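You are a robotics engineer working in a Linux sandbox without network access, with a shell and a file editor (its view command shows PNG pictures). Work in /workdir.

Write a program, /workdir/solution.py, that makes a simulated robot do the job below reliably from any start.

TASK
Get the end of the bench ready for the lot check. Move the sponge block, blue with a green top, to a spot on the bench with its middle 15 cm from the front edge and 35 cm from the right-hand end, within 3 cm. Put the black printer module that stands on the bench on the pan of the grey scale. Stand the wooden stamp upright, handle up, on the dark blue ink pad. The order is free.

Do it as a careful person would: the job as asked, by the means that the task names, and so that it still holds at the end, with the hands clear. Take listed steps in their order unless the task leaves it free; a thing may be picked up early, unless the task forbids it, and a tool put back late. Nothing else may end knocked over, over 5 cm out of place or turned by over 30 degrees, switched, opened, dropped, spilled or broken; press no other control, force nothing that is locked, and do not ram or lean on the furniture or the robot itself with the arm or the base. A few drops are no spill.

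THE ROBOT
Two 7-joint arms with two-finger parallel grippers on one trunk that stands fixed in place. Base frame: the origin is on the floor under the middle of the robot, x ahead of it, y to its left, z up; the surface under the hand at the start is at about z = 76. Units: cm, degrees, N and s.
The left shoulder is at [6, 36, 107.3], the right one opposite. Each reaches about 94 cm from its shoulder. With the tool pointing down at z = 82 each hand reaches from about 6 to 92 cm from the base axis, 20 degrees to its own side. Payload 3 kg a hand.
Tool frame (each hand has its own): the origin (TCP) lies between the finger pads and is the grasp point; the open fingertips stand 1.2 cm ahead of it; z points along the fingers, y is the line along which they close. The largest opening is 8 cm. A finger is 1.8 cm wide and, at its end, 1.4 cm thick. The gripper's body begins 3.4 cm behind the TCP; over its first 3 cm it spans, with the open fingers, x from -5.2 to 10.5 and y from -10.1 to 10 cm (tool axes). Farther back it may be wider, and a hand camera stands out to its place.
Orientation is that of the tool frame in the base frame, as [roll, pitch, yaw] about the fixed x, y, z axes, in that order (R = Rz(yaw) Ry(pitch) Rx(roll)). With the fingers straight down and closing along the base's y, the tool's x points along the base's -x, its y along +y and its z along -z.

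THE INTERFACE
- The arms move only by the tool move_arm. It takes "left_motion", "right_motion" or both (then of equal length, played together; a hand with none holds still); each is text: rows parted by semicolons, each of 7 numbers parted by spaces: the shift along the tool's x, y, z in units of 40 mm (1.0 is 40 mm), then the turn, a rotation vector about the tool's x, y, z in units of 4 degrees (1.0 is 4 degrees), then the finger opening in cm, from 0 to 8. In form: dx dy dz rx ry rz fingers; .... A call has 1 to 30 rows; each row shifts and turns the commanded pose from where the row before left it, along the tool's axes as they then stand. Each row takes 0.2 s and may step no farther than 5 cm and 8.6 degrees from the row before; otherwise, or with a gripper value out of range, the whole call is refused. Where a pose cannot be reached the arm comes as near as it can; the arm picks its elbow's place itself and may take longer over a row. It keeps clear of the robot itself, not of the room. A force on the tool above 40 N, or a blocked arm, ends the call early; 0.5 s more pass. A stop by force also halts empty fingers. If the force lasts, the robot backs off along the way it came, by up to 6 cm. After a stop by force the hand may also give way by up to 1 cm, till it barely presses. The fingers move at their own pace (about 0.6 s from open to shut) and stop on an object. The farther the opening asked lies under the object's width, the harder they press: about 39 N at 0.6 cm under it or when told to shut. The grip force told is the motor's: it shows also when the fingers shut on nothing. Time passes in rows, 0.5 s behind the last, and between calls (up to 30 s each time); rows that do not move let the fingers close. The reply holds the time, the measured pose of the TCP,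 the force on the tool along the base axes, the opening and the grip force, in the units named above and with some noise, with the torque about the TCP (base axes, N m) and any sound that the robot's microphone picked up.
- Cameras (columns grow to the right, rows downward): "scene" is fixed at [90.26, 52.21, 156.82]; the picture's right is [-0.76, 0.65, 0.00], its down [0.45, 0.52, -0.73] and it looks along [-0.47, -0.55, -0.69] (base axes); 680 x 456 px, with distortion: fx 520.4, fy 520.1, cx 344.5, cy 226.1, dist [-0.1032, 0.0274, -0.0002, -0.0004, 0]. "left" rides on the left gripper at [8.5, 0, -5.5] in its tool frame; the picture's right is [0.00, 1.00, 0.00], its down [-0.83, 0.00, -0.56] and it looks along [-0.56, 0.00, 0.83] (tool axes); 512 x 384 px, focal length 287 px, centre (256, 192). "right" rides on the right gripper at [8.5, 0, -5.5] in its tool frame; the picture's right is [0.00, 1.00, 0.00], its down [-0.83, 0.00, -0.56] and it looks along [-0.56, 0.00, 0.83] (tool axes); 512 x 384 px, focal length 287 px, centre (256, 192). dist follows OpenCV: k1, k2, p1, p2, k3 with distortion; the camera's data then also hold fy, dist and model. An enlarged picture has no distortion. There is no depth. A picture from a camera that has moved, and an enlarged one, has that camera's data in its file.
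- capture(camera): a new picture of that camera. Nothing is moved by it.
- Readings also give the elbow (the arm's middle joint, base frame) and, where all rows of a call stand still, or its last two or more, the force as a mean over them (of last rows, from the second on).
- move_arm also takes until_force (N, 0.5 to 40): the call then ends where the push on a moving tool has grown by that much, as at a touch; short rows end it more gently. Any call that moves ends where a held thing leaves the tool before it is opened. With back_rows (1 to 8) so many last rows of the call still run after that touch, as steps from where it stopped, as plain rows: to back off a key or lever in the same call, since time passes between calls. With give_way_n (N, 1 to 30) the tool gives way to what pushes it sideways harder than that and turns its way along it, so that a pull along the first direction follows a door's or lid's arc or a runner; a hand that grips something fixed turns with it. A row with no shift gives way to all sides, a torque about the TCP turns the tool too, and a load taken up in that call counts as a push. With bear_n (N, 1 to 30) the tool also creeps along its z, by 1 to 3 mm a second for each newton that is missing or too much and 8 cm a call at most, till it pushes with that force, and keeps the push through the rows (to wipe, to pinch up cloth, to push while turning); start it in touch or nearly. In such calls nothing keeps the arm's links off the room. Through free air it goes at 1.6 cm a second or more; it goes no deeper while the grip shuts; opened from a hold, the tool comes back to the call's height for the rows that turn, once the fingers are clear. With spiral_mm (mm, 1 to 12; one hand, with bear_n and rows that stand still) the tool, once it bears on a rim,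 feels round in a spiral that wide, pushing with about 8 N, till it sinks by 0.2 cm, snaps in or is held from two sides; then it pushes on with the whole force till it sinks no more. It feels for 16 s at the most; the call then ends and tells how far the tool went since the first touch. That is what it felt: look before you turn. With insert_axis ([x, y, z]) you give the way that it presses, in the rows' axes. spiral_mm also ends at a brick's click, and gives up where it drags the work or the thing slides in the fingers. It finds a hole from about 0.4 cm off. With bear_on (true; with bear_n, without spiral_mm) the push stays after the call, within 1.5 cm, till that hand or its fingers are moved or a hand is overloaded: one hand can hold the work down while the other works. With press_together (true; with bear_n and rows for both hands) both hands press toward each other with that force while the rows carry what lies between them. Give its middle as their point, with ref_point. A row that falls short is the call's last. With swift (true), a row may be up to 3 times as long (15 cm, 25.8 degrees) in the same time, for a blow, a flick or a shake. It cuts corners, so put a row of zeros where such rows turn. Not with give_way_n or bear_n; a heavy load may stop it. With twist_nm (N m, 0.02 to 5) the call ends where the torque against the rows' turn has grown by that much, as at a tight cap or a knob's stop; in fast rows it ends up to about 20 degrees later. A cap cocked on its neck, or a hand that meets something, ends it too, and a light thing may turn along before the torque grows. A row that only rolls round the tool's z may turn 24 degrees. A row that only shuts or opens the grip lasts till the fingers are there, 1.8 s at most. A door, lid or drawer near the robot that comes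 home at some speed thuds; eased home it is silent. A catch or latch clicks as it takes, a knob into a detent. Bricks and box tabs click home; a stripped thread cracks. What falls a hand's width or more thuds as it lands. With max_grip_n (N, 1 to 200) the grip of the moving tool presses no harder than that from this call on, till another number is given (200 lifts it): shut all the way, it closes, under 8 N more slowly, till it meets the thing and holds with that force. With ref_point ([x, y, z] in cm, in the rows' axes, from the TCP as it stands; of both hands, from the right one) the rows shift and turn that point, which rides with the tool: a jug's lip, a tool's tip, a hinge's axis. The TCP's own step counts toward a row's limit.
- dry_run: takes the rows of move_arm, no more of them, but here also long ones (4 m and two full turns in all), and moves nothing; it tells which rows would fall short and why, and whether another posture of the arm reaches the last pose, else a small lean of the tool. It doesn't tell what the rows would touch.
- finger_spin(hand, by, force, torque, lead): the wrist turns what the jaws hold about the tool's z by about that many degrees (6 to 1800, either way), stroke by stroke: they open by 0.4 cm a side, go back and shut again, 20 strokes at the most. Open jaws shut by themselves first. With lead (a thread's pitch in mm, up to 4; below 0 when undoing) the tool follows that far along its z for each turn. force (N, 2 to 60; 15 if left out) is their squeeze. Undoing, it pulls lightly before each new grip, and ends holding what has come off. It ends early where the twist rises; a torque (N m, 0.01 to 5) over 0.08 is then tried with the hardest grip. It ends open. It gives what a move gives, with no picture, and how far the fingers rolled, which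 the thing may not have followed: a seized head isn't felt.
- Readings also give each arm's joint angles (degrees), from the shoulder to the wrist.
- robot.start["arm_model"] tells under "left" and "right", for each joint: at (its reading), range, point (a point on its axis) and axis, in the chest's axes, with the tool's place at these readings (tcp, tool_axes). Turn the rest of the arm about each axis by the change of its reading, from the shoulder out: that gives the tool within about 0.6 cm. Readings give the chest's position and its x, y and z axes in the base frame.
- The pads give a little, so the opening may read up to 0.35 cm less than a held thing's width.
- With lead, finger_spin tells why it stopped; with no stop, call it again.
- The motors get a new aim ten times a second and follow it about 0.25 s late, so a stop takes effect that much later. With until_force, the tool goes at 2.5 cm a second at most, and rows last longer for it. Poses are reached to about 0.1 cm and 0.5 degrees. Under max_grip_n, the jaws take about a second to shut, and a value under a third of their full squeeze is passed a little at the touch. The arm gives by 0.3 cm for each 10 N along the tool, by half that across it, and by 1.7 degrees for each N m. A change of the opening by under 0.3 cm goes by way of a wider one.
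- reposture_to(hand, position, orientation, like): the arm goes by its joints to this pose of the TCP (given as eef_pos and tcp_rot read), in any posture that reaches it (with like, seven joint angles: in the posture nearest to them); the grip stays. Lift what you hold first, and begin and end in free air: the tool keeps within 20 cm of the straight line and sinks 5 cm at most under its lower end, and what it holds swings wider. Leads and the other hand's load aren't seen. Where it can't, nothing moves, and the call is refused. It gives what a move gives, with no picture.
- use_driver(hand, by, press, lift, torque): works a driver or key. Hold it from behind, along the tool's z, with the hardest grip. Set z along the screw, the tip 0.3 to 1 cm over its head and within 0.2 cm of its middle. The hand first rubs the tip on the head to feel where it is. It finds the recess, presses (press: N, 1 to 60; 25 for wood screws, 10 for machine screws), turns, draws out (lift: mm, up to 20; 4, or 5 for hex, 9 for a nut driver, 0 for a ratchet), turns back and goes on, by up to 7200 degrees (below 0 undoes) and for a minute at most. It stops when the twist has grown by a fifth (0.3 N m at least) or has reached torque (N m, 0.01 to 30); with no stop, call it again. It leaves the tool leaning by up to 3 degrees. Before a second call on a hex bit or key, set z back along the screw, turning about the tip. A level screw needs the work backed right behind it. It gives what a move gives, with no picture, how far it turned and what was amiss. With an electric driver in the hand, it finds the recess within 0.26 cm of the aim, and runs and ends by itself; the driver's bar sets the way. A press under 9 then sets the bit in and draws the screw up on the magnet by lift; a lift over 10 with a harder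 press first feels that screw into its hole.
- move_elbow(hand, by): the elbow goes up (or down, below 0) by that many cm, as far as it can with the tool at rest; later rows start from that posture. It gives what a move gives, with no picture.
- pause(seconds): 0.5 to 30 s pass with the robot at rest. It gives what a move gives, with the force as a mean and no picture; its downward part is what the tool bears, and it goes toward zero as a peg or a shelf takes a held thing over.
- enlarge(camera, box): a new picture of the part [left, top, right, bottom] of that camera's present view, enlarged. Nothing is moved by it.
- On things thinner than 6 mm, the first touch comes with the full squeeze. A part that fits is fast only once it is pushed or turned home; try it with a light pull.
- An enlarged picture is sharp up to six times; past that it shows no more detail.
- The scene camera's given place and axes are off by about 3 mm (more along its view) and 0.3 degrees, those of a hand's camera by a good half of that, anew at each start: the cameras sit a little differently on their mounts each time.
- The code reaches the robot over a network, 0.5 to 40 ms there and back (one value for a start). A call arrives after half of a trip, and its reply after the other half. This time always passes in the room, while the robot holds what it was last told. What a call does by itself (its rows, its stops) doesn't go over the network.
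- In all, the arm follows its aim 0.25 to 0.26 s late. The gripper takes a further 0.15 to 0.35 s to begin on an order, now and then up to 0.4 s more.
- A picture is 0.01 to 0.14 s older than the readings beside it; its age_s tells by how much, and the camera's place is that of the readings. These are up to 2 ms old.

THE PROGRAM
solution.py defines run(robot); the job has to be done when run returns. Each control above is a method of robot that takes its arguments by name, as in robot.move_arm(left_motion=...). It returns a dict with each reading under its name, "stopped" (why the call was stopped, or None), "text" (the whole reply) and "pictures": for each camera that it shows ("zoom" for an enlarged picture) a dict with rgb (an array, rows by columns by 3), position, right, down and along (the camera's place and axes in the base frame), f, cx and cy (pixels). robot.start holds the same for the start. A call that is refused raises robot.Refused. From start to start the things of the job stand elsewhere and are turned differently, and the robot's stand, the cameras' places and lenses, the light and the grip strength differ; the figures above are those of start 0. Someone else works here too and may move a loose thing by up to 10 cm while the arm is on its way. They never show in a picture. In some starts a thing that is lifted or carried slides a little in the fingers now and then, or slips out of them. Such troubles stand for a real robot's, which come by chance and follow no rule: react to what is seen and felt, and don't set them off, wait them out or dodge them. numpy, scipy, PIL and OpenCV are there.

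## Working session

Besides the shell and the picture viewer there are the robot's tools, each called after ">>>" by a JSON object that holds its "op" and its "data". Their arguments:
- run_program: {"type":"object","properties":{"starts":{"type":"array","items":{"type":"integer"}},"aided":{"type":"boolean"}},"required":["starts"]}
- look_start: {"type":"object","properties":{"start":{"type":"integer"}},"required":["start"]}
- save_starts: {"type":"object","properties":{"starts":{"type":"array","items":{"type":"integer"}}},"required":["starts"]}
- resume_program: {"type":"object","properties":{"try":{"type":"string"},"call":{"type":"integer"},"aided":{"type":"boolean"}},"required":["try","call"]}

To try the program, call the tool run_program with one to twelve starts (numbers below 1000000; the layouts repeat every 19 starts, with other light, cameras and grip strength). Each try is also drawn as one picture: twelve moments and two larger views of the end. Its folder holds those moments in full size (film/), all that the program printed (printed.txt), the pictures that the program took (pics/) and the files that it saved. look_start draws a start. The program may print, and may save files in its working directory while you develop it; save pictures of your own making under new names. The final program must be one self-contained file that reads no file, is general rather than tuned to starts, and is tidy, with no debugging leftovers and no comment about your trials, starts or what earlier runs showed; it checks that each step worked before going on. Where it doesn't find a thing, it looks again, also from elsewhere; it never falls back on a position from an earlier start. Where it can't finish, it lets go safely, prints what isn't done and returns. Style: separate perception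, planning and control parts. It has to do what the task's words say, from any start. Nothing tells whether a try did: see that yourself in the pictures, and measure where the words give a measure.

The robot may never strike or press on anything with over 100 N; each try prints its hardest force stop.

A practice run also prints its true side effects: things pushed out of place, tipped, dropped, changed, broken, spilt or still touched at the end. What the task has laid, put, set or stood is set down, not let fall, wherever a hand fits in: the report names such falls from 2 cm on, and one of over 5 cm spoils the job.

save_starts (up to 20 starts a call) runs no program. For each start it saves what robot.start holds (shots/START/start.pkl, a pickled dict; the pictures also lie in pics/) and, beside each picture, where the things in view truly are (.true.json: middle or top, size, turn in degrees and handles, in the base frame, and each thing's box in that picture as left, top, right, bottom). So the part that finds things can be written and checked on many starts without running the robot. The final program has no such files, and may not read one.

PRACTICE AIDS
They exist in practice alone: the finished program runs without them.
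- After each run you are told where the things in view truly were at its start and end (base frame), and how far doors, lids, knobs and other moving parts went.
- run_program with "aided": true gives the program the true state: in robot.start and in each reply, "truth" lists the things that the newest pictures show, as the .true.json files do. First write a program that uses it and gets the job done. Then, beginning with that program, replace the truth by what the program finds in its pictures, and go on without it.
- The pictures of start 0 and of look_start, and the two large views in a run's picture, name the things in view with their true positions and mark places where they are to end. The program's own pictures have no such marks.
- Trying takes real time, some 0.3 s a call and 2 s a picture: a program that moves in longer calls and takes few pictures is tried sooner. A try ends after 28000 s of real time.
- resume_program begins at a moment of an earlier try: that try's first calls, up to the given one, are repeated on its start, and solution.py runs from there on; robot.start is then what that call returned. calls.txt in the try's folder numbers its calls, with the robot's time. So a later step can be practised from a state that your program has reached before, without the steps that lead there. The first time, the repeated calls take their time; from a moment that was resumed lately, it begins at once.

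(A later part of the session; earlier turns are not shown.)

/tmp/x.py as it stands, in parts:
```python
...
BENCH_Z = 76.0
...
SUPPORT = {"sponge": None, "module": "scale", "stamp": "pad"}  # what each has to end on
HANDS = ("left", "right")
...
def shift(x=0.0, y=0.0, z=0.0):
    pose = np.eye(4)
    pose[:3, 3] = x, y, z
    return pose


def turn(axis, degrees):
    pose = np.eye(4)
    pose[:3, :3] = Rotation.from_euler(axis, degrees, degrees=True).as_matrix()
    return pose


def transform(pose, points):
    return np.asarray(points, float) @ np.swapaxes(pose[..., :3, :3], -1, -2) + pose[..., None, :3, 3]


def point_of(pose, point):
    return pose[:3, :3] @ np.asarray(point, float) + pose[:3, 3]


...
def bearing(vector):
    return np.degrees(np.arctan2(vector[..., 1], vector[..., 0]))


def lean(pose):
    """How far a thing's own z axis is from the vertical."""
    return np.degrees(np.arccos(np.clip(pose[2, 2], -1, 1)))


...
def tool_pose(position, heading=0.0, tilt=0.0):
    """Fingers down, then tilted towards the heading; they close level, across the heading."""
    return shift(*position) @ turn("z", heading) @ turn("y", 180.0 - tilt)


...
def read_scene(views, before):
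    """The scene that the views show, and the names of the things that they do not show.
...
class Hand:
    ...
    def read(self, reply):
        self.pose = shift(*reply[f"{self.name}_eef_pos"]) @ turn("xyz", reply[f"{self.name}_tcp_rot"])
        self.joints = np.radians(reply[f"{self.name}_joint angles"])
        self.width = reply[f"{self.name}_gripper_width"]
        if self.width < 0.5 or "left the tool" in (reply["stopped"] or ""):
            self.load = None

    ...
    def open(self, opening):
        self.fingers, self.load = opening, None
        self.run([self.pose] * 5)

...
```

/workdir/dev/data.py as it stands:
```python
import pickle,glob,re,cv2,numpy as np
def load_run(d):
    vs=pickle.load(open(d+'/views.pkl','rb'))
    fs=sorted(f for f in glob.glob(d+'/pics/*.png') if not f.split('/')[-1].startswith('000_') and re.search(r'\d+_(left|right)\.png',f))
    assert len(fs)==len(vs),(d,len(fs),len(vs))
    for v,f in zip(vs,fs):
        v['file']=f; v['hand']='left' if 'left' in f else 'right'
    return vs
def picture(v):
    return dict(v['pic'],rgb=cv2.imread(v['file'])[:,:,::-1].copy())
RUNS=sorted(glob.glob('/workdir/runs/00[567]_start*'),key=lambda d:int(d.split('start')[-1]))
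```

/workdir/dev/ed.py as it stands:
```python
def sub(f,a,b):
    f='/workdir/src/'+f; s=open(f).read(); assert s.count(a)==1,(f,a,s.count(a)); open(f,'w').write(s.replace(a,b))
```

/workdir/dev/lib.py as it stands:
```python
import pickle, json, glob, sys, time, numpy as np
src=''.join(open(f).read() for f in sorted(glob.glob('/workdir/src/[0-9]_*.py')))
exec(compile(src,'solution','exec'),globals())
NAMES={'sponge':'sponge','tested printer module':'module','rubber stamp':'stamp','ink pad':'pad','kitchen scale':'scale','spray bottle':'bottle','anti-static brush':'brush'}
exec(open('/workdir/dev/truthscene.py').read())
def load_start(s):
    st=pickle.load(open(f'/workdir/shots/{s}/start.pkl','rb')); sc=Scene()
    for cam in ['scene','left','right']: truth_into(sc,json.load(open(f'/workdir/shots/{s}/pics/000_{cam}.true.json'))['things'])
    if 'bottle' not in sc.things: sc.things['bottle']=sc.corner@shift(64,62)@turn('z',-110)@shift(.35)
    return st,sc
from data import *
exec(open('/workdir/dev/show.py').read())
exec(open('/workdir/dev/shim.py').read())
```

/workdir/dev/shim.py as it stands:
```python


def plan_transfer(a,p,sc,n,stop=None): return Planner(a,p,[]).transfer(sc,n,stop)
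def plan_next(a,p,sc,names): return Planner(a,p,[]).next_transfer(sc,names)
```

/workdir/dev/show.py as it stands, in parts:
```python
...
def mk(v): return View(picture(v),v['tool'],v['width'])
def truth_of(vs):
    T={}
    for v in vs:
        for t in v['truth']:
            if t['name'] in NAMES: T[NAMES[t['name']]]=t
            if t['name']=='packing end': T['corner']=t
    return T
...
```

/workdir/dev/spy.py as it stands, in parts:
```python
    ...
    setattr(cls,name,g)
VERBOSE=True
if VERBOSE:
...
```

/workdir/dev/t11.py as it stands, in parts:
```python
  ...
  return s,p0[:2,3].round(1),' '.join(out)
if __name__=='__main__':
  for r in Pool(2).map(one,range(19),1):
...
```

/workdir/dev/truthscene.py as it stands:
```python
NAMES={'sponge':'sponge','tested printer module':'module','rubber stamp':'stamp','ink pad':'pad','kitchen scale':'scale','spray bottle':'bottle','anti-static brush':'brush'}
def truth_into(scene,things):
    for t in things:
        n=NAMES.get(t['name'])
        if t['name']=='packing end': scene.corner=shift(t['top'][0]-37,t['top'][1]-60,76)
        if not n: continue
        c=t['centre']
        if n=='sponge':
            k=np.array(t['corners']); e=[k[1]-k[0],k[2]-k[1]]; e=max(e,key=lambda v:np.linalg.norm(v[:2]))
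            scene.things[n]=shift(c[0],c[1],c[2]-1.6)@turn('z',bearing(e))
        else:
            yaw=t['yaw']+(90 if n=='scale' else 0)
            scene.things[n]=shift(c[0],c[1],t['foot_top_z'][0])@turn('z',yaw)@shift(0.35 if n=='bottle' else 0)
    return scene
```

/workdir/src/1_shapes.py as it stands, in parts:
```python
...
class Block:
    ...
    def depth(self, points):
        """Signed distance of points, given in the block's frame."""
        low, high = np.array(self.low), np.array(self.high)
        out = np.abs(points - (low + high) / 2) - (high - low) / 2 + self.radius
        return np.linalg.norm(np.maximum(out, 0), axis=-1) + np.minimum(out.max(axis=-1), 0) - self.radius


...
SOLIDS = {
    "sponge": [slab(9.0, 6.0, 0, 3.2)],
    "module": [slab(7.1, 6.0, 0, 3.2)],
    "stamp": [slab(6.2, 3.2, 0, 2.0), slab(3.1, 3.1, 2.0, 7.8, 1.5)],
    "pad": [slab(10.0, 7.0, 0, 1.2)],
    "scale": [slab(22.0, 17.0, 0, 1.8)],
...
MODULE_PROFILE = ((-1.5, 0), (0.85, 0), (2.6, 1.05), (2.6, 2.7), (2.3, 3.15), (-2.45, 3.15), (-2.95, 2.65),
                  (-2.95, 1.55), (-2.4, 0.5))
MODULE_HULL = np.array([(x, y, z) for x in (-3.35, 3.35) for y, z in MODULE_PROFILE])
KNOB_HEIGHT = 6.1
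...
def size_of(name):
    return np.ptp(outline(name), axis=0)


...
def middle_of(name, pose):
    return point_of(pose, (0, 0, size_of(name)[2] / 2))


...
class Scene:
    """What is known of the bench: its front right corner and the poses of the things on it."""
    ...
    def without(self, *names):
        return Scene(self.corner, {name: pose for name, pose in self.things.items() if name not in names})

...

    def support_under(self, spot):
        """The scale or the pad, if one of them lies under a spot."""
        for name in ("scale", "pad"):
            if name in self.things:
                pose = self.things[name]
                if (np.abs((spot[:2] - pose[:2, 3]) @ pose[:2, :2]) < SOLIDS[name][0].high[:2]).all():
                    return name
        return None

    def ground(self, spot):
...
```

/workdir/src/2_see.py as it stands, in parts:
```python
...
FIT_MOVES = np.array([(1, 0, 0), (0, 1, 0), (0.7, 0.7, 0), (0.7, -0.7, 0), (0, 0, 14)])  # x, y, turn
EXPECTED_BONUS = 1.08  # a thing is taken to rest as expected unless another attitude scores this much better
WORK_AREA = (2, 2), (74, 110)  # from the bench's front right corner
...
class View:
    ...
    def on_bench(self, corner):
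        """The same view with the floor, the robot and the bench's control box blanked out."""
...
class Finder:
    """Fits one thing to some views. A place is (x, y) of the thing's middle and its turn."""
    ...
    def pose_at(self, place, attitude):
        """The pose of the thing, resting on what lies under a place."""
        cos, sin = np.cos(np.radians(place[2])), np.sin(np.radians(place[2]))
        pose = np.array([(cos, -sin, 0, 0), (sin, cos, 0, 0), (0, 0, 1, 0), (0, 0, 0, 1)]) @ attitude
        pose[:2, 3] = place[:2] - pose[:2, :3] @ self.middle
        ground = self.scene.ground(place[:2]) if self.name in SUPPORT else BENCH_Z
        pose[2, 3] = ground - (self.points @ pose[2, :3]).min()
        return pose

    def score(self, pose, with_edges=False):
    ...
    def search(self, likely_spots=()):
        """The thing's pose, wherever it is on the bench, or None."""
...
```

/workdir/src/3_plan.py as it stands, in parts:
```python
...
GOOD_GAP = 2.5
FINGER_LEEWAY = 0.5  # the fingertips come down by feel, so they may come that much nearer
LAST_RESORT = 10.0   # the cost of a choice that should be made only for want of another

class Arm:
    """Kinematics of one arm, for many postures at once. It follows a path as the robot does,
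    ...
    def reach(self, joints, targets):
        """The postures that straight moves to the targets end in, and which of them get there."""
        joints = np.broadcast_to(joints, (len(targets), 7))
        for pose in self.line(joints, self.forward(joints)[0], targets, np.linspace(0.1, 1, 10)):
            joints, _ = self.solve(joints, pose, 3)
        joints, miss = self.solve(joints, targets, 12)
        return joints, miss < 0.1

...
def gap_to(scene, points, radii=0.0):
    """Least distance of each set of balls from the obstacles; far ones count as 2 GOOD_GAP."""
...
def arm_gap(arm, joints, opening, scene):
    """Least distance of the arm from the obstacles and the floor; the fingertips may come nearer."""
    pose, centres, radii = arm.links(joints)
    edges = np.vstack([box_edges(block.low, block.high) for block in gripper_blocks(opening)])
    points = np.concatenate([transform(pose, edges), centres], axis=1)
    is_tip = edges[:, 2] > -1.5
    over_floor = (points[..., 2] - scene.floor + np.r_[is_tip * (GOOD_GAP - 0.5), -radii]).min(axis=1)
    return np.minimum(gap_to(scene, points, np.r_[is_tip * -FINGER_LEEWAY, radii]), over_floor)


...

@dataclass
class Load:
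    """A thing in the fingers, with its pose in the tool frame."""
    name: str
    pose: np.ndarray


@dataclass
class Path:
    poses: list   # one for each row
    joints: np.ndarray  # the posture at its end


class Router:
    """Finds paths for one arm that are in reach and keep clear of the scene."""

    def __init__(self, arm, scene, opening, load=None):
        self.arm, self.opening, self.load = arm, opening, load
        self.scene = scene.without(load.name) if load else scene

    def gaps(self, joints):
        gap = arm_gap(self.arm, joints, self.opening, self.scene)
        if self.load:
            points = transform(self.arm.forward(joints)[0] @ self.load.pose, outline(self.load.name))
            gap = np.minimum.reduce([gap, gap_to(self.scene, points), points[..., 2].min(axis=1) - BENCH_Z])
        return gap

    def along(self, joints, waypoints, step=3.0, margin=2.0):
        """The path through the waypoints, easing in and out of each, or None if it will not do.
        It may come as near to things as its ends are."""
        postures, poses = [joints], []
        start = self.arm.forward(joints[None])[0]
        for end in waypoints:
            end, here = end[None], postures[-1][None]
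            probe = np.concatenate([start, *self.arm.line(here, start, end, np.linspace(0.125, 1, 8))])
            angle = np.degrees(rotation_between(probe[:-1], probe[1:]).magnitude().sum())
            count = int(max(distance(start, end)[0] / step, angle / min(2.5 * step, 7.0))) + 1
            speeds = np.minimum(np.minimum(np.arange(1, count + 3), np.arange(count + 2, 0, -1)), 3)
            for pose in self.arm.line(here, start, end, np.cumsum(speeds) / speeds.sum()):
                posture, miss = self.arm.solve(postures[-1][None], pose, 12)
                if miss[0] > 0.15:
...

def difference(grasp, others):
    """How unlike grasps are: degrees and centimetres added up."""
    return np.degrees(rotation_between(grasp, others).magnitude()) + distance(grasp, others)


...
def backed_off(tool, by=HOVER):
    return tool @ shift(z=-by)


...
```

View /workdir/dev/t.png

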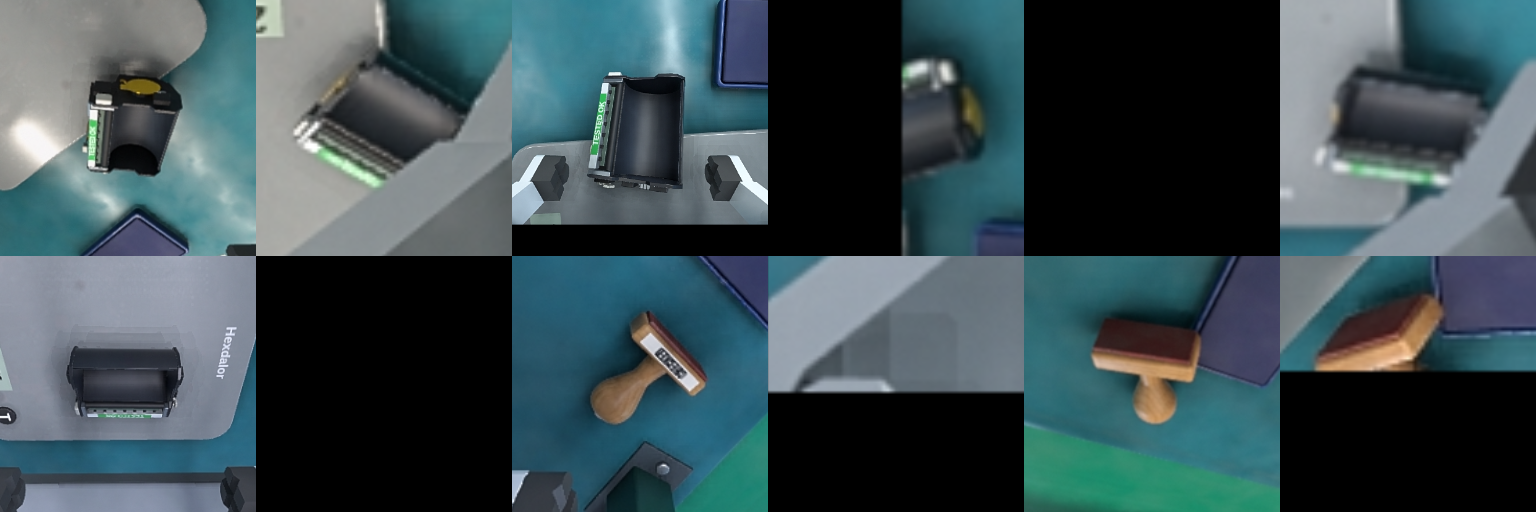

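```bash
cd /workdir; cp -r src src_bak4; python - <<'E'
import sys,re; sys.path.insert(0,'dev')
from ed import sub
sub('1_shapes.py','for x in (-3.35, 3.35) for y, z in MODULE_PROFILE','for x in np.linspace(-3.35, 3.35, 7) for y, z in MODULE_PROFILE')
sub('1_shapes.py','''    def support_under(self, spot):
        """The scale or the pad, if one of them lies under a spot."""
        for name in ("scale", "pad"):
            if name in self.things:
                pose = self.things[name]
                if (np.abs((spot[:2] - pose[:2, 3]) @ pose[:2, :2]) < SOLIDS[name][0].high[:2]).all():
                    return name
        return None
''','''    def ways_from_supports(self, spot):
        """For the scale and the pad, the shortest way from it to a spot; none for a spot over it."""
        for name in ("scale", "pad"):
            if name in self.things:
                pose, block = self.things[name], SOLIDS[name][0]
                local = (spot[:2] - pose[:2, 3]) @ pose[:2, :2]
                yield name, pose[:2, :2] @ (local - np.clip(local, block.low[:2], block.high[:2]))

    def support_under(self, spot):
        """The scale or the pad, if one of them lies under a spot."""
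        return next((name for name, way in self.ways_from_supports(spot) if not way.any()), None)
''')
sub('2_see.py','''        pose[:2, 3] = place[:2] - pose[:2, :3] @ self.middle
        ground = self.scene.ground(place[:2]) if self.name in SUPPORT else BENCH_Z
        pose[2, 3] = ground - (self.points @ pose[2, :3]).min()
        return pose
''','''        ways = self.scene.ways_from_supports(place) if self.name in SUPPORT else ()
        support, way = min(ways, key=lambda item: item[1] @ item[1], default=(None, None))
        if support is None or way @ way > 25:
            return self.settled(pose, place, BENCH_Z)
        block = SOLIDS[support][0]
        if not way.any():
            return self.settled(pose, place, BENCH_Z + block.high[2])
        towards = shift() if way is None else turn("z", bearing(way))
        poses = self.settled(towards @ SLOPES @ towards.T @ pose, place, BENCH_Z)
        depths = block.depth(transform(np.linalg.inv(self.scene.things[support]) @ poses, self.points))
        return poses[(depths.min(axis=1) > -0.4).argmax()]

    def settled(self, poses, place, ground):
        """Poses shifted so that the thing's middle is over a place and its lowest point on the ground."""
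        poses[..., :2, 3] = place[:2] - poses[..., :2, :3] @ self.middle
        poses[..., 2, 3] = ground - (poses[..., 2, :3] @ self.points.T).min(axis=-1)
        return poses
'''.replace('shift() if way is None else ',''))
sub('2_see.py','''        """The pose of the thing, resting on what lies under a place."""''','''        """The pose of the thing at a place: on the bench, on the scale or the pad, or leaning on an edge of these."""''')
sub('2_see.py','''EXPECTED_BONUS =''','''SLOPES = np.array([turn("y", degrees) for degrees in range(0, 45, 3)])  # at which a thing may lean on an edge
EXPECTED_BONUS =''')
s=open('src/3_plan.py').read()
a=s.index('@dataclass\nclass Hold'); b=s.index('def difference(')
s=s[:a]+'''@dataclass
class Hold:
    """A way to take a thing: a tool pose that may still be tilted about its closing line, with a cost."""
    tool: np.ndarray
    cost: float
    short: float = 0.0  # how far the tilted tool stops short


def stamp_holds(pose):
    """By the knob, also with the very tips, and by the block if that stands on end."""
    if lean(pose) < 30:
        headings = [(heading, 0.0) for heading in range(0, 360, 10)]
    else:
        headings = [(bearing(pose[:3, 2]) + flip + skew, abs(skew) / 4) for flip in (0, 180) for skew in (0, -25, 25)]
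    knob = point_of(pose, (0, 0, KNOB_HEIGHT))
    holds = [Hold(tool_pose(knob, heading), cost + extra, short)
             for heading, cost in headings for short, extra in ((0.0, 0.0), (0.7, LAST_RESORT))]
    if abs(pose[2, 0]) > 0.7:
        block = point_of(pose, (np.sign(pose[2, 0]) * 1.2, 0, 1.0))
        holds += [Hold(tool_pose(block, heading), 4.0) for heading, cost in headings if not cost]
    return holds


def box_holds(name, pose):
    """Square on two sides, also by their tops only; or with level fingers, if the sides slope."""
    size = size_of(name)
    centre = middle_of(name, pose) + (0, 0, max(size[np.abs(pose[2, :3]).argmax()] / 2 - 2.3, 0.3))
    holds = []
    for axis, side in product(np.flatnonzero(size < 7.3), (-1, 1)):
        slope, cost = np.degrees(np.arcsin(np.clip(pose[2, axis], -1, 1))), 4.0 * (size[axis] > 6.5)
        if abs(slope) < 30:
            level = tool_pose(centre, bearing(pose[:3, axis]) + side * 90)
            square = level @ turn("x", side * slope)
            holds += [Hold(backed_off(square, by), cost + 3 * by ** 2) for by in (0.0, 0.7, 1.3)]
            holds += [Hold(level, cost + abs(slope) / 8)] if abs(slope) > 3 else []
    return holds


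def grasps_for(name, pose):
    """Tool poses that take hold of a thing as it lies, and their costs."""
    holds = stamp_holds(pose) if name == "stamp" else box_holds(name, pose)
    tilts = np.arange(-75, 76, 7.5) if name == "stamp" else np.arange(-60, 46, 15)
    tilted = np.array([turn("y", -tilt) for tilt in tilts])
    tools = np.concatenate([backed_off(hold.tool @ tilted, hold.short) for hold in holds])
    tools[:, 2, 3] = np.maximum(tools[:, 2, 3], BENCH_Z + 1.8)
    return tools, np.concatenate([hold.cost + (tilts / 35) ** 2 for hold in holds])


'''+s[b:]
open('src/3_plan.py','w').write(s)
sub('3_plan.py','''    is_tip = edges[:, 2] > -1.5
    over_floor = (points[..., 2] - scene.floor + np.r_[is_tip * (GOOD_GAP - 0.5), -radii]).min(axis=1)
    return np.minimum(gap_to(scene, points, np.r_[is_tip * -FINGER_LEEWAY, radii]), over_floor)
''','''    is_tip = np.r_[edges[:, 2] > -1.5, np.zeros(len(radii), bool)]
    radii = np.r_[np.zeros(len(edges)), radii]
    over_floor = (points[..., 2] - radii - scene.floor) * np.where(is_tip, GOOD_GAP / TIP_HEIGHT, 1.0)
    return np.minimum(gap_to(scene, points, radii - is_tip * FINGER_LEEWAY), over_floor.min(axis=1))
''')
sub('3_plan.py','''LAST_RESORT =''','''TIP_HEIGHT = 0.3     # of the fingertips over the floor, which is as good as GOOD_GAP
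LAST_RESORT =''')
E
cat > dev/t13.py <<'E'
import sys; sys.path.insert(0,'/workdir/dev')
from lib import *
from multiprocessing import Pool
N='module'
def one(d):
    "episodes: all views while the module rests in one place"
    try: vs=load_run(d)
    except Exception: return []
    sc=Scene(); eps=[]
    for v in vs:
        v['truth']=v['truth'] or []; truth_into(sc,v['truth']); T=truth_of([v]).get(N)
        if not T or v['width']<5.9 or sc.corner is None or 'scale' not in sc.things: continue
        sc.things['bin']=sc.corner@shift(35.5,101)@turn('z',90)
        if not eps or np.linalg.norm(np.subtract(eps[-1][0]['centre'],T['centre']))>.25 or abs((eps[-1][0].get('tilt') or 0)-(T.get('tilt') or 0))>2: eps.append((T,[],[],Scene(sc.corner,dict(sc.things))))
        r=np.linalg.norm(v['tool'][:3,3]-T['centre'])
        if 3<r<15: eps[-1][1].append(v)
        elif v['tool'][2,3]>114 and v['width']>7.5: eps[-1][2].append(v)
    R=[]
    for T,near,far,s in eps:
        tilt=T.get('tilt') or 0
        if not near or len(far)<2 or (tilt<3 and ONLY): continue
        s=s.without(N); mkv=lambda v:mk(v).on_bench(s.corner)
        def res(p): return (-1,9) if p is None else (round(lean(p)),round(float(np.linalg.norm(middle_of(N,p)-T['centre'])),1))
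        F=[mkv(v) for v in far[:4]]; ps=Finder(F,s,N).search(); spot=np.array(T['centre'][:2])+.4
        R.append((d[-11:],near[0]['n'],tilt,res(ps),[res(Finder([mkv(v)],s,N).search([spot])) for v in near[:3]],res(Finder(F+[mkv(near[0])],s,N).search([spot]))))
    return R
if __name__=='__main__':
    ONLY=sys.argv[1]=='tilted'
    R=sum(Pool(2).map(one,sys.argv[2:],1),[]); bad=lambda r,x:abs(x[0]-r[2])>9 or x[1]>.9
    for r in R:
        if (5<r[2]<24.5) or bad(r,r[3]) or bad(r,r[5]) or any(bad(r,x) for x in r[4]): print(*r)
    print(len(R),'bad survey',sum(bad(r,r[3]) for r in R),'near',sum(bad(r,x) for r in R for x in r[4]),'of',sum(len(r[4]) for r in R),'joint',sum(bad(r,r[5]) for r in R))
E
time OMP_NUM_THREADS=1 python dev/t13.py all runs/030_*
```

```text
030_start38 23 25 (0, 0.3) [(25, 0.2), (25, 0.1), (25, 0.4)] (25, 0.2)
030_start38 43 25 (0, 0.3) [(25, 0.2), (0, 0.3), (25, 0.4)] (25, 0.2)
030_start38 77 13 (0, 0.3) [(0, 0.5), (0, 0.4)] (0, 0.5)
030_start38 89 25 (0, 0.5) [(0, 0.3)] (0, 0.3)
030_start39 25 25 (25, 0.3) [(25, 0.4), (0, 0.2), (25, 0.3)] (25, 0.3)
030_start39 47 25 (0, 0.2) [(25, 0.2), (0, 0.2), (25, 0.2)] (0, 0.2)
030_start40 16 0 (-1, 9) [(0, 0.1), (0, 0.1)] (0, 0.1)
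030_start40 26 25 (0, 0.2) [(25, 0.1), (0, 0.2), (25, 0.1)] (25, 0.0)
030_start41 25 20 (18, 0.3) [(21, 0.2)] (21, 0.2)
030_start42 181 24 (21, 0.5) [(18, 0.3), (29, 0.6), (30, 0.8)] (21, 0.2)
030_start42 220 22 (18, 0.5) [(18, 0.2)] (18, 0.2)
030_start45 16 0 (90, 2.3) [(0, 0.1), (0, 0.2)] (0, 0.1)
030_start45 26 16 (12, 0.2) [(3, 0.7), (3, 0.7), (3, 0.7)] (3, 0.7)
030_start46 26 20 (18, 0.2) [(18, 0.2)] (18, 0.2)
030_start47 16 0 (-1, 9) [(0, 0.1), (0, 0.2)] (0, 0.1)
030_start47 38 25 (25, 0.2) [(25, 0.2), (0, 0.3), (25, 0.1)] (25, 0.1)
33 bad survey 9 near 11 of 68 joint 4
real	1m22.941s
user	2m33.314s
sys	0m0.722s
```

```bash
cd /workdir; cat > dev/t14.py <<'E'
import sys; sys.path.insert(0,'/workdir/dev')
from lib import *
from multiprocessing import Pool
def one(d):
    vs=load_run(d); t=time.time(); sc,un=read_scene([mk(v) for v in vs[:4]],Scene()); t=time.time()-t
    T=truth_of([dict(v,truth=v['truth'] or []) for v in vs[:4]])
    e={n:(round(float(np.linalg.norm((middle_of(n,sc.things[n])-T[n]['centre'])[:2])),1),round(lean(sc.things[n]))) if n in sc.things else None for n in ('module','sponge','stamp')}
    out=[d[-7:],list(e.values()),un or '',round(t,1)]
    if d[-2:] in ('38','41','42','45','46'):
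        s2,_=read_scene([mk(v) for v in vs[-4:]],Scene(sc.corner,{n:p for n,p in sc.things.items() if n not in SUPPORT})); st,_=load_start(int(d[-2:])%19); arms={h:Arm(st,h) for h in HANDS}
        post={h:a.reach(np.radians(st[f'{h}_joint angles']),tool_pose((30,a.side*56,115),a.side*30)[None])[0][0] for h,a in arms.items()}
        n='stamp' if d[-2:] in ('38','45') else 'module'; t=time.time(); p=plan_next(arms,post,s2,[n])
        pickle.dump((s2.corner,s2.things),open('/tmp/end%s.pkl'%d[-2:],'wb'))
        out+=[n,round(lean(s2.things[n])),p and (p.hand,round(180-lean(p.grasp)),'roll',round(float(np.degrees(np.arcsin(p.grasp[2,1])))),p.grasp[:3,3].round(1),p.stop is not None),round(time.time()-t,1)]
    return out
if __name__=='__main__':
    for r in Pool(2).map(one,sys.argv[1:],1): print(*r)
E
OMP_NUM_THREADS=1 python dev/t14.py runs/030_*
```

```text
start38 [(0.2, 0), (0.3, 0), (0.2, 0)]  3.1 stamp 90 ('right', 15, 'roll', 0, array([ 80.5, -23.7,  77.8]), True) 3.3
start39 [(0.3, 0), (0.5, 0), (0.2, 0)]  3.3
start40 [(0.3, 0), (0.1, 0), (0.2, 0)]  3.2
start41 [(0.2, 0), (0.2, 0), (0.2, 0)]  3.1 module 18 ('right', 13, 'roll', -13, array([ 63.9, -15.6,  79.5]), False) 2.4
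start42 [(0.3, 0), (0.3, 0), (0.3, 0)]  3.0 module 18 ('right', 17, 'roll', -17, array([ 56.3, -25.5,  79.6]), False) 1.8
start43 [(0.3, 0), (0.2, 0), (0.1, 0)]  3.1
start44 [(0.4, 0), (0.5, 0), (0.4, 0)]  2.9
start45 [(0.1, 0), (0.1, 0), (0.1, 0)]  2.8 stamp 90 ('right', 15, 'roll', 0, array([83.2, -5.2, 77.8]), True) 2.7
start46 [(0.5, 0), (0.2, 0), (0.1, 0)]  3.2 module 18 ('right', 8, 'roll', -8, array([ 61.1, -15.1,  79.6]), False) 3.1
start47 [(0.3, 0), (0.3, 0), (0.2, 0)]  3.2
```

```bash
cd /workdir; cat > /tmp/c.py <<'E'
import sys; sys.path.insert(0,'/workdir/dev')
from lib import *
p=shift(50,0,77)@turn('z',30)@turn('x',17)@turn('y',9)
print([round(float(np.abs(h.tool[:3,1]@p[:3,:3]).max()),3) for h in box_holds('module',p)])
E
python /tmp/c.py; sed -n '140,160p' runs/030_start39/calls.txt | tr '\n' ';'; (cat src/[0-9]_*.py; sed 's/^VERBOSE=True/VERBOSE=False/' dev/spy.py; cat dev/sab3.py) > solution.py; python -c "import solution"
```

```text
[1.0, 1.0, 1.0, 0.989, 1.0, 1.0, 1.0, 0.989, 1.0, 1.0, 1.0, 0.956, 1.0, 1.0, 1.0, 0.956]
140 352.6 s move_arm;141 352.7 s capture;142 356.1 s move_arm;143 358.5 s move_arm;144 360.8 s move_arm;145 362.4 s move_arm;146 364.8 s move_arm;147 367.2 s move_arm;148 369.9 s move_arm;149 369.9 s capture;150 373.6 s move_arm;151 373.7 s capture;152 376.0 s move_arm;153 376.1 s capture;154 380.0 s move_arm;155 384.4 s move_arm;156 384.4 s capture;157 386.7 s move_arm;158 386.8 s capture;159 390.7 s move_arm;160 401.8 s move_arm;
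```

>>> {"op": "run_program", "data": {"starts": [38,41,42,45,46], "aided": true}}

```text
start 38: the program ran to its end; ended at 311 s after 128 calls; force stops 0; side effects: none; picture: runs/031_start38/film.png
truly, at the start (base frame, cm): sponge middle [45.2, 27.2, 77.6]; packing end top [55.0, 10.0, 76.0], turned -90.0 degrees; tested printer module middle [34.4, 6.0, 77.6], turned -152.0 degrees; kitchen scale pan top [58.8, -35.0, 77.8], turned -90.0 degrees; rubber stamp middle [75.4, -18.1, 79.9], turned -121.0 degrees; ink pad middle [81.9, -9.1, 76.6], turned 175.0 degrees; spray bottle trigger middle [83.3, 15.4, 98.5], turned to -0.0 degrees (shut 0.0, open 20.0); kitchen scale middle [57.0, -35.0, 76.9], turned -90.0 degrees; spray bottle middle [82.0, 12.0, 89.5], turned -110.0 degrees; kitchen scale tare button middle [48.4, -40.5, 77.9], slid to -0.0 (shut 0.0, open 0.2); lot card middle [63.0, -2.0, 76.0], turned -86.0 degrees; anti-static brush middle [67.9, 32.3, 77.0], turned -10.0 degrees
truly, at the end (base frame, cm): sponge middle [32.6, -15.4, 77.6]; packing end top [55.0, 10.0, 76.0], turned -90.0 degrees; tested printer module middle [58.9, -35.6, 79.4], turned 165.0 degrees; kitchen scale pan top [58.8, -35.0, 77.8], turned -90.0 degrees; rubber stamp middle [82.5, -8.8, 81.1], turned 177.0 degrees; ink pad middle [81.9, -9.1, 76.6], turned 175.0 degrees; reject bin middle [53.5, 51.0, 78.7], turned -90.0 degrees; kitchen scale tare button middle [48.4, -40.5, 77.9], slid to -0.0 (shut 0.0, open 0.2)
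truly, parts that move: spray bottle trigger turns from 0 (shut) to 20 (open) degrees: -0 at the start, -0 to -0 on the way, -0 at the end; kitchen scale tare button slides from 0 (shut) to 2 (open) mm: -0 at the start, -0 to -0 on the way, -0 at the end; emergency stop button slides from 0 (shut) to 7 (open) mm: 0 at the start, 0 to 0 on the way, 0 at the end
  [21 t=58] stopped in row 22 (right hand): the held thing left the tool; the commanded pose is now th
The module needs another look: SABOTAGE at [ 58. -21.]
  mod r tilt0  -> module:0.3/0-0 [53.8, -15.8, 77.6]
  mod r tilt0  -> module:0.3/0-0 [58.9, -35.6, 79.4]
  spo l tilt0  -> sponge:0.2/0-0 [32.6, -15.4, 77.6]
The stamp needs another look: SABOTAGE at [ 78. -15.]
  sta r tilt8  -> stamp:0.1/0-0 [79.1, -15.7, 79.9]
  sta r tilt8  -> stamp:0.3/0-0 [82.5, -8.8, 81.1]
The bench is ready for the lot check.

start 41: the program ran to its end; ended at 263 s after 107 calls; force stops 0; side effects: none; picture: runs/031_start41/film.png
truly, at the start (base frame, cm): sponge middle [60.1, 22.3, 77.6]; packing end top [65.0, 20.0, 76.0], turned -90.0 degrees; tested printer module middle [60.1, 8.8, 77.6], turned -110.0 degrees; kitchen scale pan top [68.8, -25.0, 77.8], turned -90.0 degrees; rubber stamp middle [90.8, 4.0, 79.9], turned 22.0 degrees; ink pad middle [73.5, -3.3, 76.6], turned -169.0 degrees; kitchen scale tare button middle [58.4, -30.5, 77.9], slid to -0.0 (shut 0.0, open 0.2); lot card middle [73.0, 8.0, 76.0], turned -86.0 degrees; spray bottle trigger middle [93.3, 25.4, 98.5], turned to -0.0 degrees (shut 0.0, open 20.0); kitchen scale middle [67.0, -25.0, 76.9], turned -90.0 degrees; spray bottle middle [92.0, 22.0, 89.5], turned -110.0 degrees; anti-static brush middle [77.8, 42.3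, 77.0], turned -10.0 degrees
truly, at the end (base frame, cm): sponge middle [44.1, -3.9, 77.6]; packing end top [65.0, 20.0, 76.0], turned -90.0 degrees; tested printer module middle [69.2, -25.4, 79.6], turned -102.0 degrees; kitchen scale pan top [68.8, -25.0, 77.8], turned -90.0 degrees; rubber stamp middle [73.5, -3.6, 81.1], turned 30.0 degrees; ink pad middle [73.5, -3.3, 76.6], turned -169.0 degrees
truly, parts that move: kitchen scale tare button slides from 0 (shut) to 2 (open) mm: -0 at the start, -0 to -0 on the way, -0 at the end; spray bottle trigger turns from 0 (shut) to 20 (open) degrees: -0 at the start, -0 to -0 on the way, -0 at the end
The module needs another look: SABOTAGE at [ 64. -17.]
  mod r tilt0  -> module:0.4/21-24 [64.9, -15.2, 78.8]
  mod r tilt30  -> module:0.5/0-25 [69.2, -25.4, 79.6]
The sponge needs another look: SABOTAGE at [44. -4.]
  spo l tilt0  -> sponge:0.0/0-0 [44.1, -3.9, 77.6]
  sta l tilt52  -> stamp:0.0/0-0 [73.5, -3.6, 81.1]
The bench is ready for the lot check.

start 42: the program ran to its end; ended at 424 s after 175 calls; force stops 0; side effects: none; picture: runs/031_start42/film.png
truly, at the start (base frame, cm): sponge middle [60.5, 20.3, 77.6]; packing end top [55.0, 10.0, 76.0], turned -90.0 degrees; tested printer module middle [42.9, 21.1, 77.6], turned 136.0 degrees; kitchen scale pan top [58.8, -35.0, 77.8], turned -90.0 degrees; rubber stamp middle [79.6, 1.1, 79.9], turned -20.0 degrees; ink pad middle [67.7, -20.0, 76.6], turned 175.0 degrees; kitchen scale middle [57.0, -35.0, 76.9], turned -90.0 degrees; spray bottle middle [82.0, 12.0, 89.5], turned -110.0 degrees; kitchen scale tare button middle [48.4, -40.5, 77.9], slid to -0.0 (shut 0.0, open 0.2); anti-static brush middle [67.8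, 32.3, 77.0], turned -10.0 degrees; lot card middle [63.0, -2.0, 76.0], turned -86.0 degrees; reject bin middle [53.5, 51.0, 78.7], turned -90.0 degrees; emergency stop button middle [73.5, 52.0, 83.8], slid to 0.0 (shut 0.0, open 0.7)
truly, at the end (base frame, cm): sponge middle [32.5, -15.3, 77.6]; packing end top [55.0, 10.0, 76.0], turned -90.0 degrees; tested printer module middle [58.7, -35.3, 79.4], turned 60.0 degrees; kitchen scale pan top [58.8, -35.0, 77.8], turned -90.0 degrees; rubber stamp middle [67.8, -20.2, 81.1], turned -22.0 degrees; ink pad middle [67.7, -20.0, 76.6], turned 175.0 degrees; reject bin middle [53.5, 51.0, 78.7], turned -90.0 degrees; kitchen scale tare button middle [48.4, -40.5, 77.9], slid to -0.0 (shut 0.0, open 0.2)
truly, parts that move: kitchen scale tare button slides from 0 (shut) to 2 (open) mm: -0 at the start, -0 to -0 on the way, -0 at the end; emergency stop button slides from 0 (shut) to 7 (open) mm: 0 at the start, 0 to 0 on the way, 0 at the end; spray bottle trigger turns from 0 (shut) to 20 (open) degrees: -0 at the start, -0 to -0 on the way, -0 at the end; belt speed dial turns from -70 (shut) to 70 (open) degrees: 0 at the start, 0 to 0 on the way, 0 at the end
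  [22 t=60] stopped in row 11 (right hand): the held thing left the tool; the commanded pose is now th
The module needs another look: SABOTAGE at [47.  6.]
  mod r tilt0  -> module:0.4/0-0 [44.9, 14.0, 77.6]
  [45 t=114] stopped in row 12 (right hand): the held thing left the tool; the commanded pose is now th
The module needs another look: SABOTAGE at [50. -3.]
  mod r tilt15  -> module:0.3/0-0 [47.7, 4.3, 77.6]
  [67 t=168] stopped in row 17 (right hand): the held thing left the tool; the commanded pose is now th
The module needs another look: stopped in row 17 (right hand): the held thing left the tool; the commanded pose is now the measured one
  mod r tilt0  -> module:0.4/0-0 [52.9, -14.2, 77.6]
  mod r tilt0  -> module:0.3/0-0 [58.7, -35.3, 79.4]
  spo l tilt0  -> sponge:0.0/0-0 [32.5, -15.3, 77.6]
The stamp needs another look: SABOTAGE at [74. -9.]
  sta l tilt30  -> stamp:0.1/0-0 [75.1, -9.8, 79.9]
  sta l tilt15  -> stamp:0.1/0-0 [67.8, -20.2, 81.1]
The bench is ready for the lot check.

start 45: the program ran to its end; ended at 399 s after 154 calls; force stops 0; side effects: none; picture: runs/031_start45/film.png
truly, at the start (base frame, cm): sponge middle [64.2, 32.1, 77.6]; packing end top [55.0, 20.0, 76.0], turned -90.0 degrees; tested printer module middle [36.2, 24.8, 77.6], turned -80.0 degrees; kitchen scale pan top [58.8, -25.0, 77.8], turned -90.0 degrees; rubber stamp middle [84.0, -8.2, 79.9], turned 91.0 degrees; ink pad middle [74.5, -1.7, 76.6], turned -177.0 degrees; spray bottle trigger middle [83.3, 25.4, 98.5], turned to -0.0 degrees (shut 0.0, open 20.0); kitchen scale tare button middle [48.4, -30.5, 77.9], slid to -0.0 (shut 0.0, open 0.2); kitchen scale middle [57.0, -25.0, 76.9], turned -90.0 degrees; spray bottle middle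 [82.0, 22.0, 89.5], turned -110.0 degrees; anti-static brush middle [67.8, 42.3, 77.0], turned -10.0 degrees; lot card middle [63.0, 8.0, 76.0], turned -86.0 degrees; emergency stop button middle [73.5, 62.0, 83.8], slid to 0.0 (shut 0.0, open 0.7); reject bin middle [53.5, 61.0, 78.7], turned -90.0 degrees
truly, at the end (base frame, cm): sponge middle [32.5, -5.0, 77.6]; packing end top [55.0, 20.0, 76.0], turned -90.0 degrees; tested printer module middle [58.7, -24.5, 79.4], turned -118.0 degrees; kitchen scale pan top [58.8, -25.0, 77.8], turned -90.0 degrees; rubber stamp middle [74.4, -1.9, 81.1], turned 31.0 degrees; ink pad middle [74.5, -1.7, 76.6], turned -177.0 degrees; reject bin middle [53.5, 61.0, 78.7], turned -90.0 degrees
truly, parts that move: spray bottle trigger turns from 0 (shut) to 20 (open) degrees: -0 at the start, -0 to -0 on the way, -0 at the end; kitchen scale tare button slides from 0 (shut) to 2 (open) mm: -0 at the start, -0 to -0 on the way, -0 at the end; emergency stop button slides from 0 (shut) to 7 (open) mm: 0 at the start, 0 to 0 on the way, 0 at the end; lamp switch turns from -11 (shut) to 11 (open) degrees: 11 at the start, 11 to 11 on the way, 11 at the end; belt speed dial turns from -70 (shut) to 70 (open) degrees: 0 at the start, 0 to 0 on the way, 0 at the end; board belt switch turns from -11 (shut) to 11 (open) degrees: -11 at the start, -11 to -11 on the way, -11 at the end
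The module needs another look: SABOTAGE at [ 59. -14.]
  mod r tilt0  -> module:0.2/3-16 [58.8, -13.7, 78.5]
  mod r tilt30  -> module:0.3/0-0 [58.7, -24.5, 79.4]
  spo l tilt0  -> sponge:0.1/0-0 [32.5, -5.0, 77.6]
The stamp needs another look: SABOTAGE at [76. -5.]
  sta r tilt15  -> stamp:0.2/90-97 [81.0, -6.3, 77.8]
  sta r tilt15 stop -> stamp:0.1/90-89 [53.7, -0.4, 77.6]
  sta l tilt15  -> stamp:0.6/0-0 [74.4, -1.9, 81.1]
The bench is ready for the lot check.

start 46: the program ran to its end; ended at 334 s after 132 calls; force stops 0; side effects: none; picture: runs/031_start46/film.png
truly, at the start (base frame, cm): sponge middle [55.5, 33.8, 77.6]; packing end top [55.0, 20.0, 76.0], turned -90.0 degrees; tested printer module middle [58.7, 22.3, 77.6], turned -77.0 degrees; kitchen scale pan top [58.8, -25.0, 77.8], turned -90.0 degrees; rubber stamp middle [80.6, -1.6, 79.9], turned -134.0 degrees; ink pad middle [47.3, -7.3, 76.6], turned 126.0 degrees; kitchen scale middle [57.0, -25.0, 76.9], turned -90.0 degrees; lot card middle [63.0, 8.0, 76.0], turned -86.0 degrees; spray bottle middle [82.0, 22.0, 89.5], turned -110.0 degrees; kitchen scale tare button middle [48.4, -30.5, 77.9], slid to -0.0 (shut 0.0, open 0.2); anti-static brush middle [67.9, 42.3, 77.0], turned -10.0 degrees
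truly, at the end (base frame, cm): sponge middle [32.9, -5.3, 77.6]; packing end top [55.0, 20.0, 76.0], turned -90.0 degrees; tested printer module middle [59.3, -25.3, 79.4], turned -120.0 degrees; kitchen scale pan top [58.8, -25.0, 77.8], turned -90.0 degrees; rubber stamp middle [47.7, -6.9, 81.1], turned -54.0 degrees; ink pad middle [47.3, -7.3, 76.6], turned 126.0 degrees; reject bin middle [53.5, 61.0, 78.7], turned -90.0 degrees
truly, parts that move: kitchen scale tare button slides from 0 (shut) to 2 (open) mm: -0 at the start, -0 to -0 on the way, -0 at the end; spray bottle trigger turns from 0 (shut) to 20 (open) degrees: -0 at the start, -0 to -0 on the way, -0 at the end; emergency stop button slides from 0 (shut) to 7 (open) mm: 0 at the start, 0 to 0 on the way, 0 at the end; lamp switch turns from -11 (shut) to 11 (open) degrees: 11 at the start, 11 to 11 on the way, 11 at the end; belt speed dial turns from -70 (shut) to 70 (open) degrees: 0 at the start, 0 to 0 on the way, 0 at the end; board belt switch turns from -11 (shut) to 11 (open) degrees: -11 at the start, -11 to -11 on the way, -11 at the end
The module needs another look: SABOTAGE at [ 59. -15.]
  mod r tilt0  -> module:0.1/15-19 [58.5, -15.0, 78.7]
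  mod r tilt6  -> module:0.1/25-25 [59.1, -25.0, 79.6]
  mod r tilt0  -> module:0.3/0-0 [59.3, -25.3, 79.4]
  [79] REPOSTURE
  spo l tilt0  -> sponge:0.3/0-0 [32.9, -5.3, 77.6]
  sta r tilt8  -> stamp:0.1/0-0 [47.7, -6.9, 81.1]
  [127] REPOSTURE
The bench is ready for the lot check.
```

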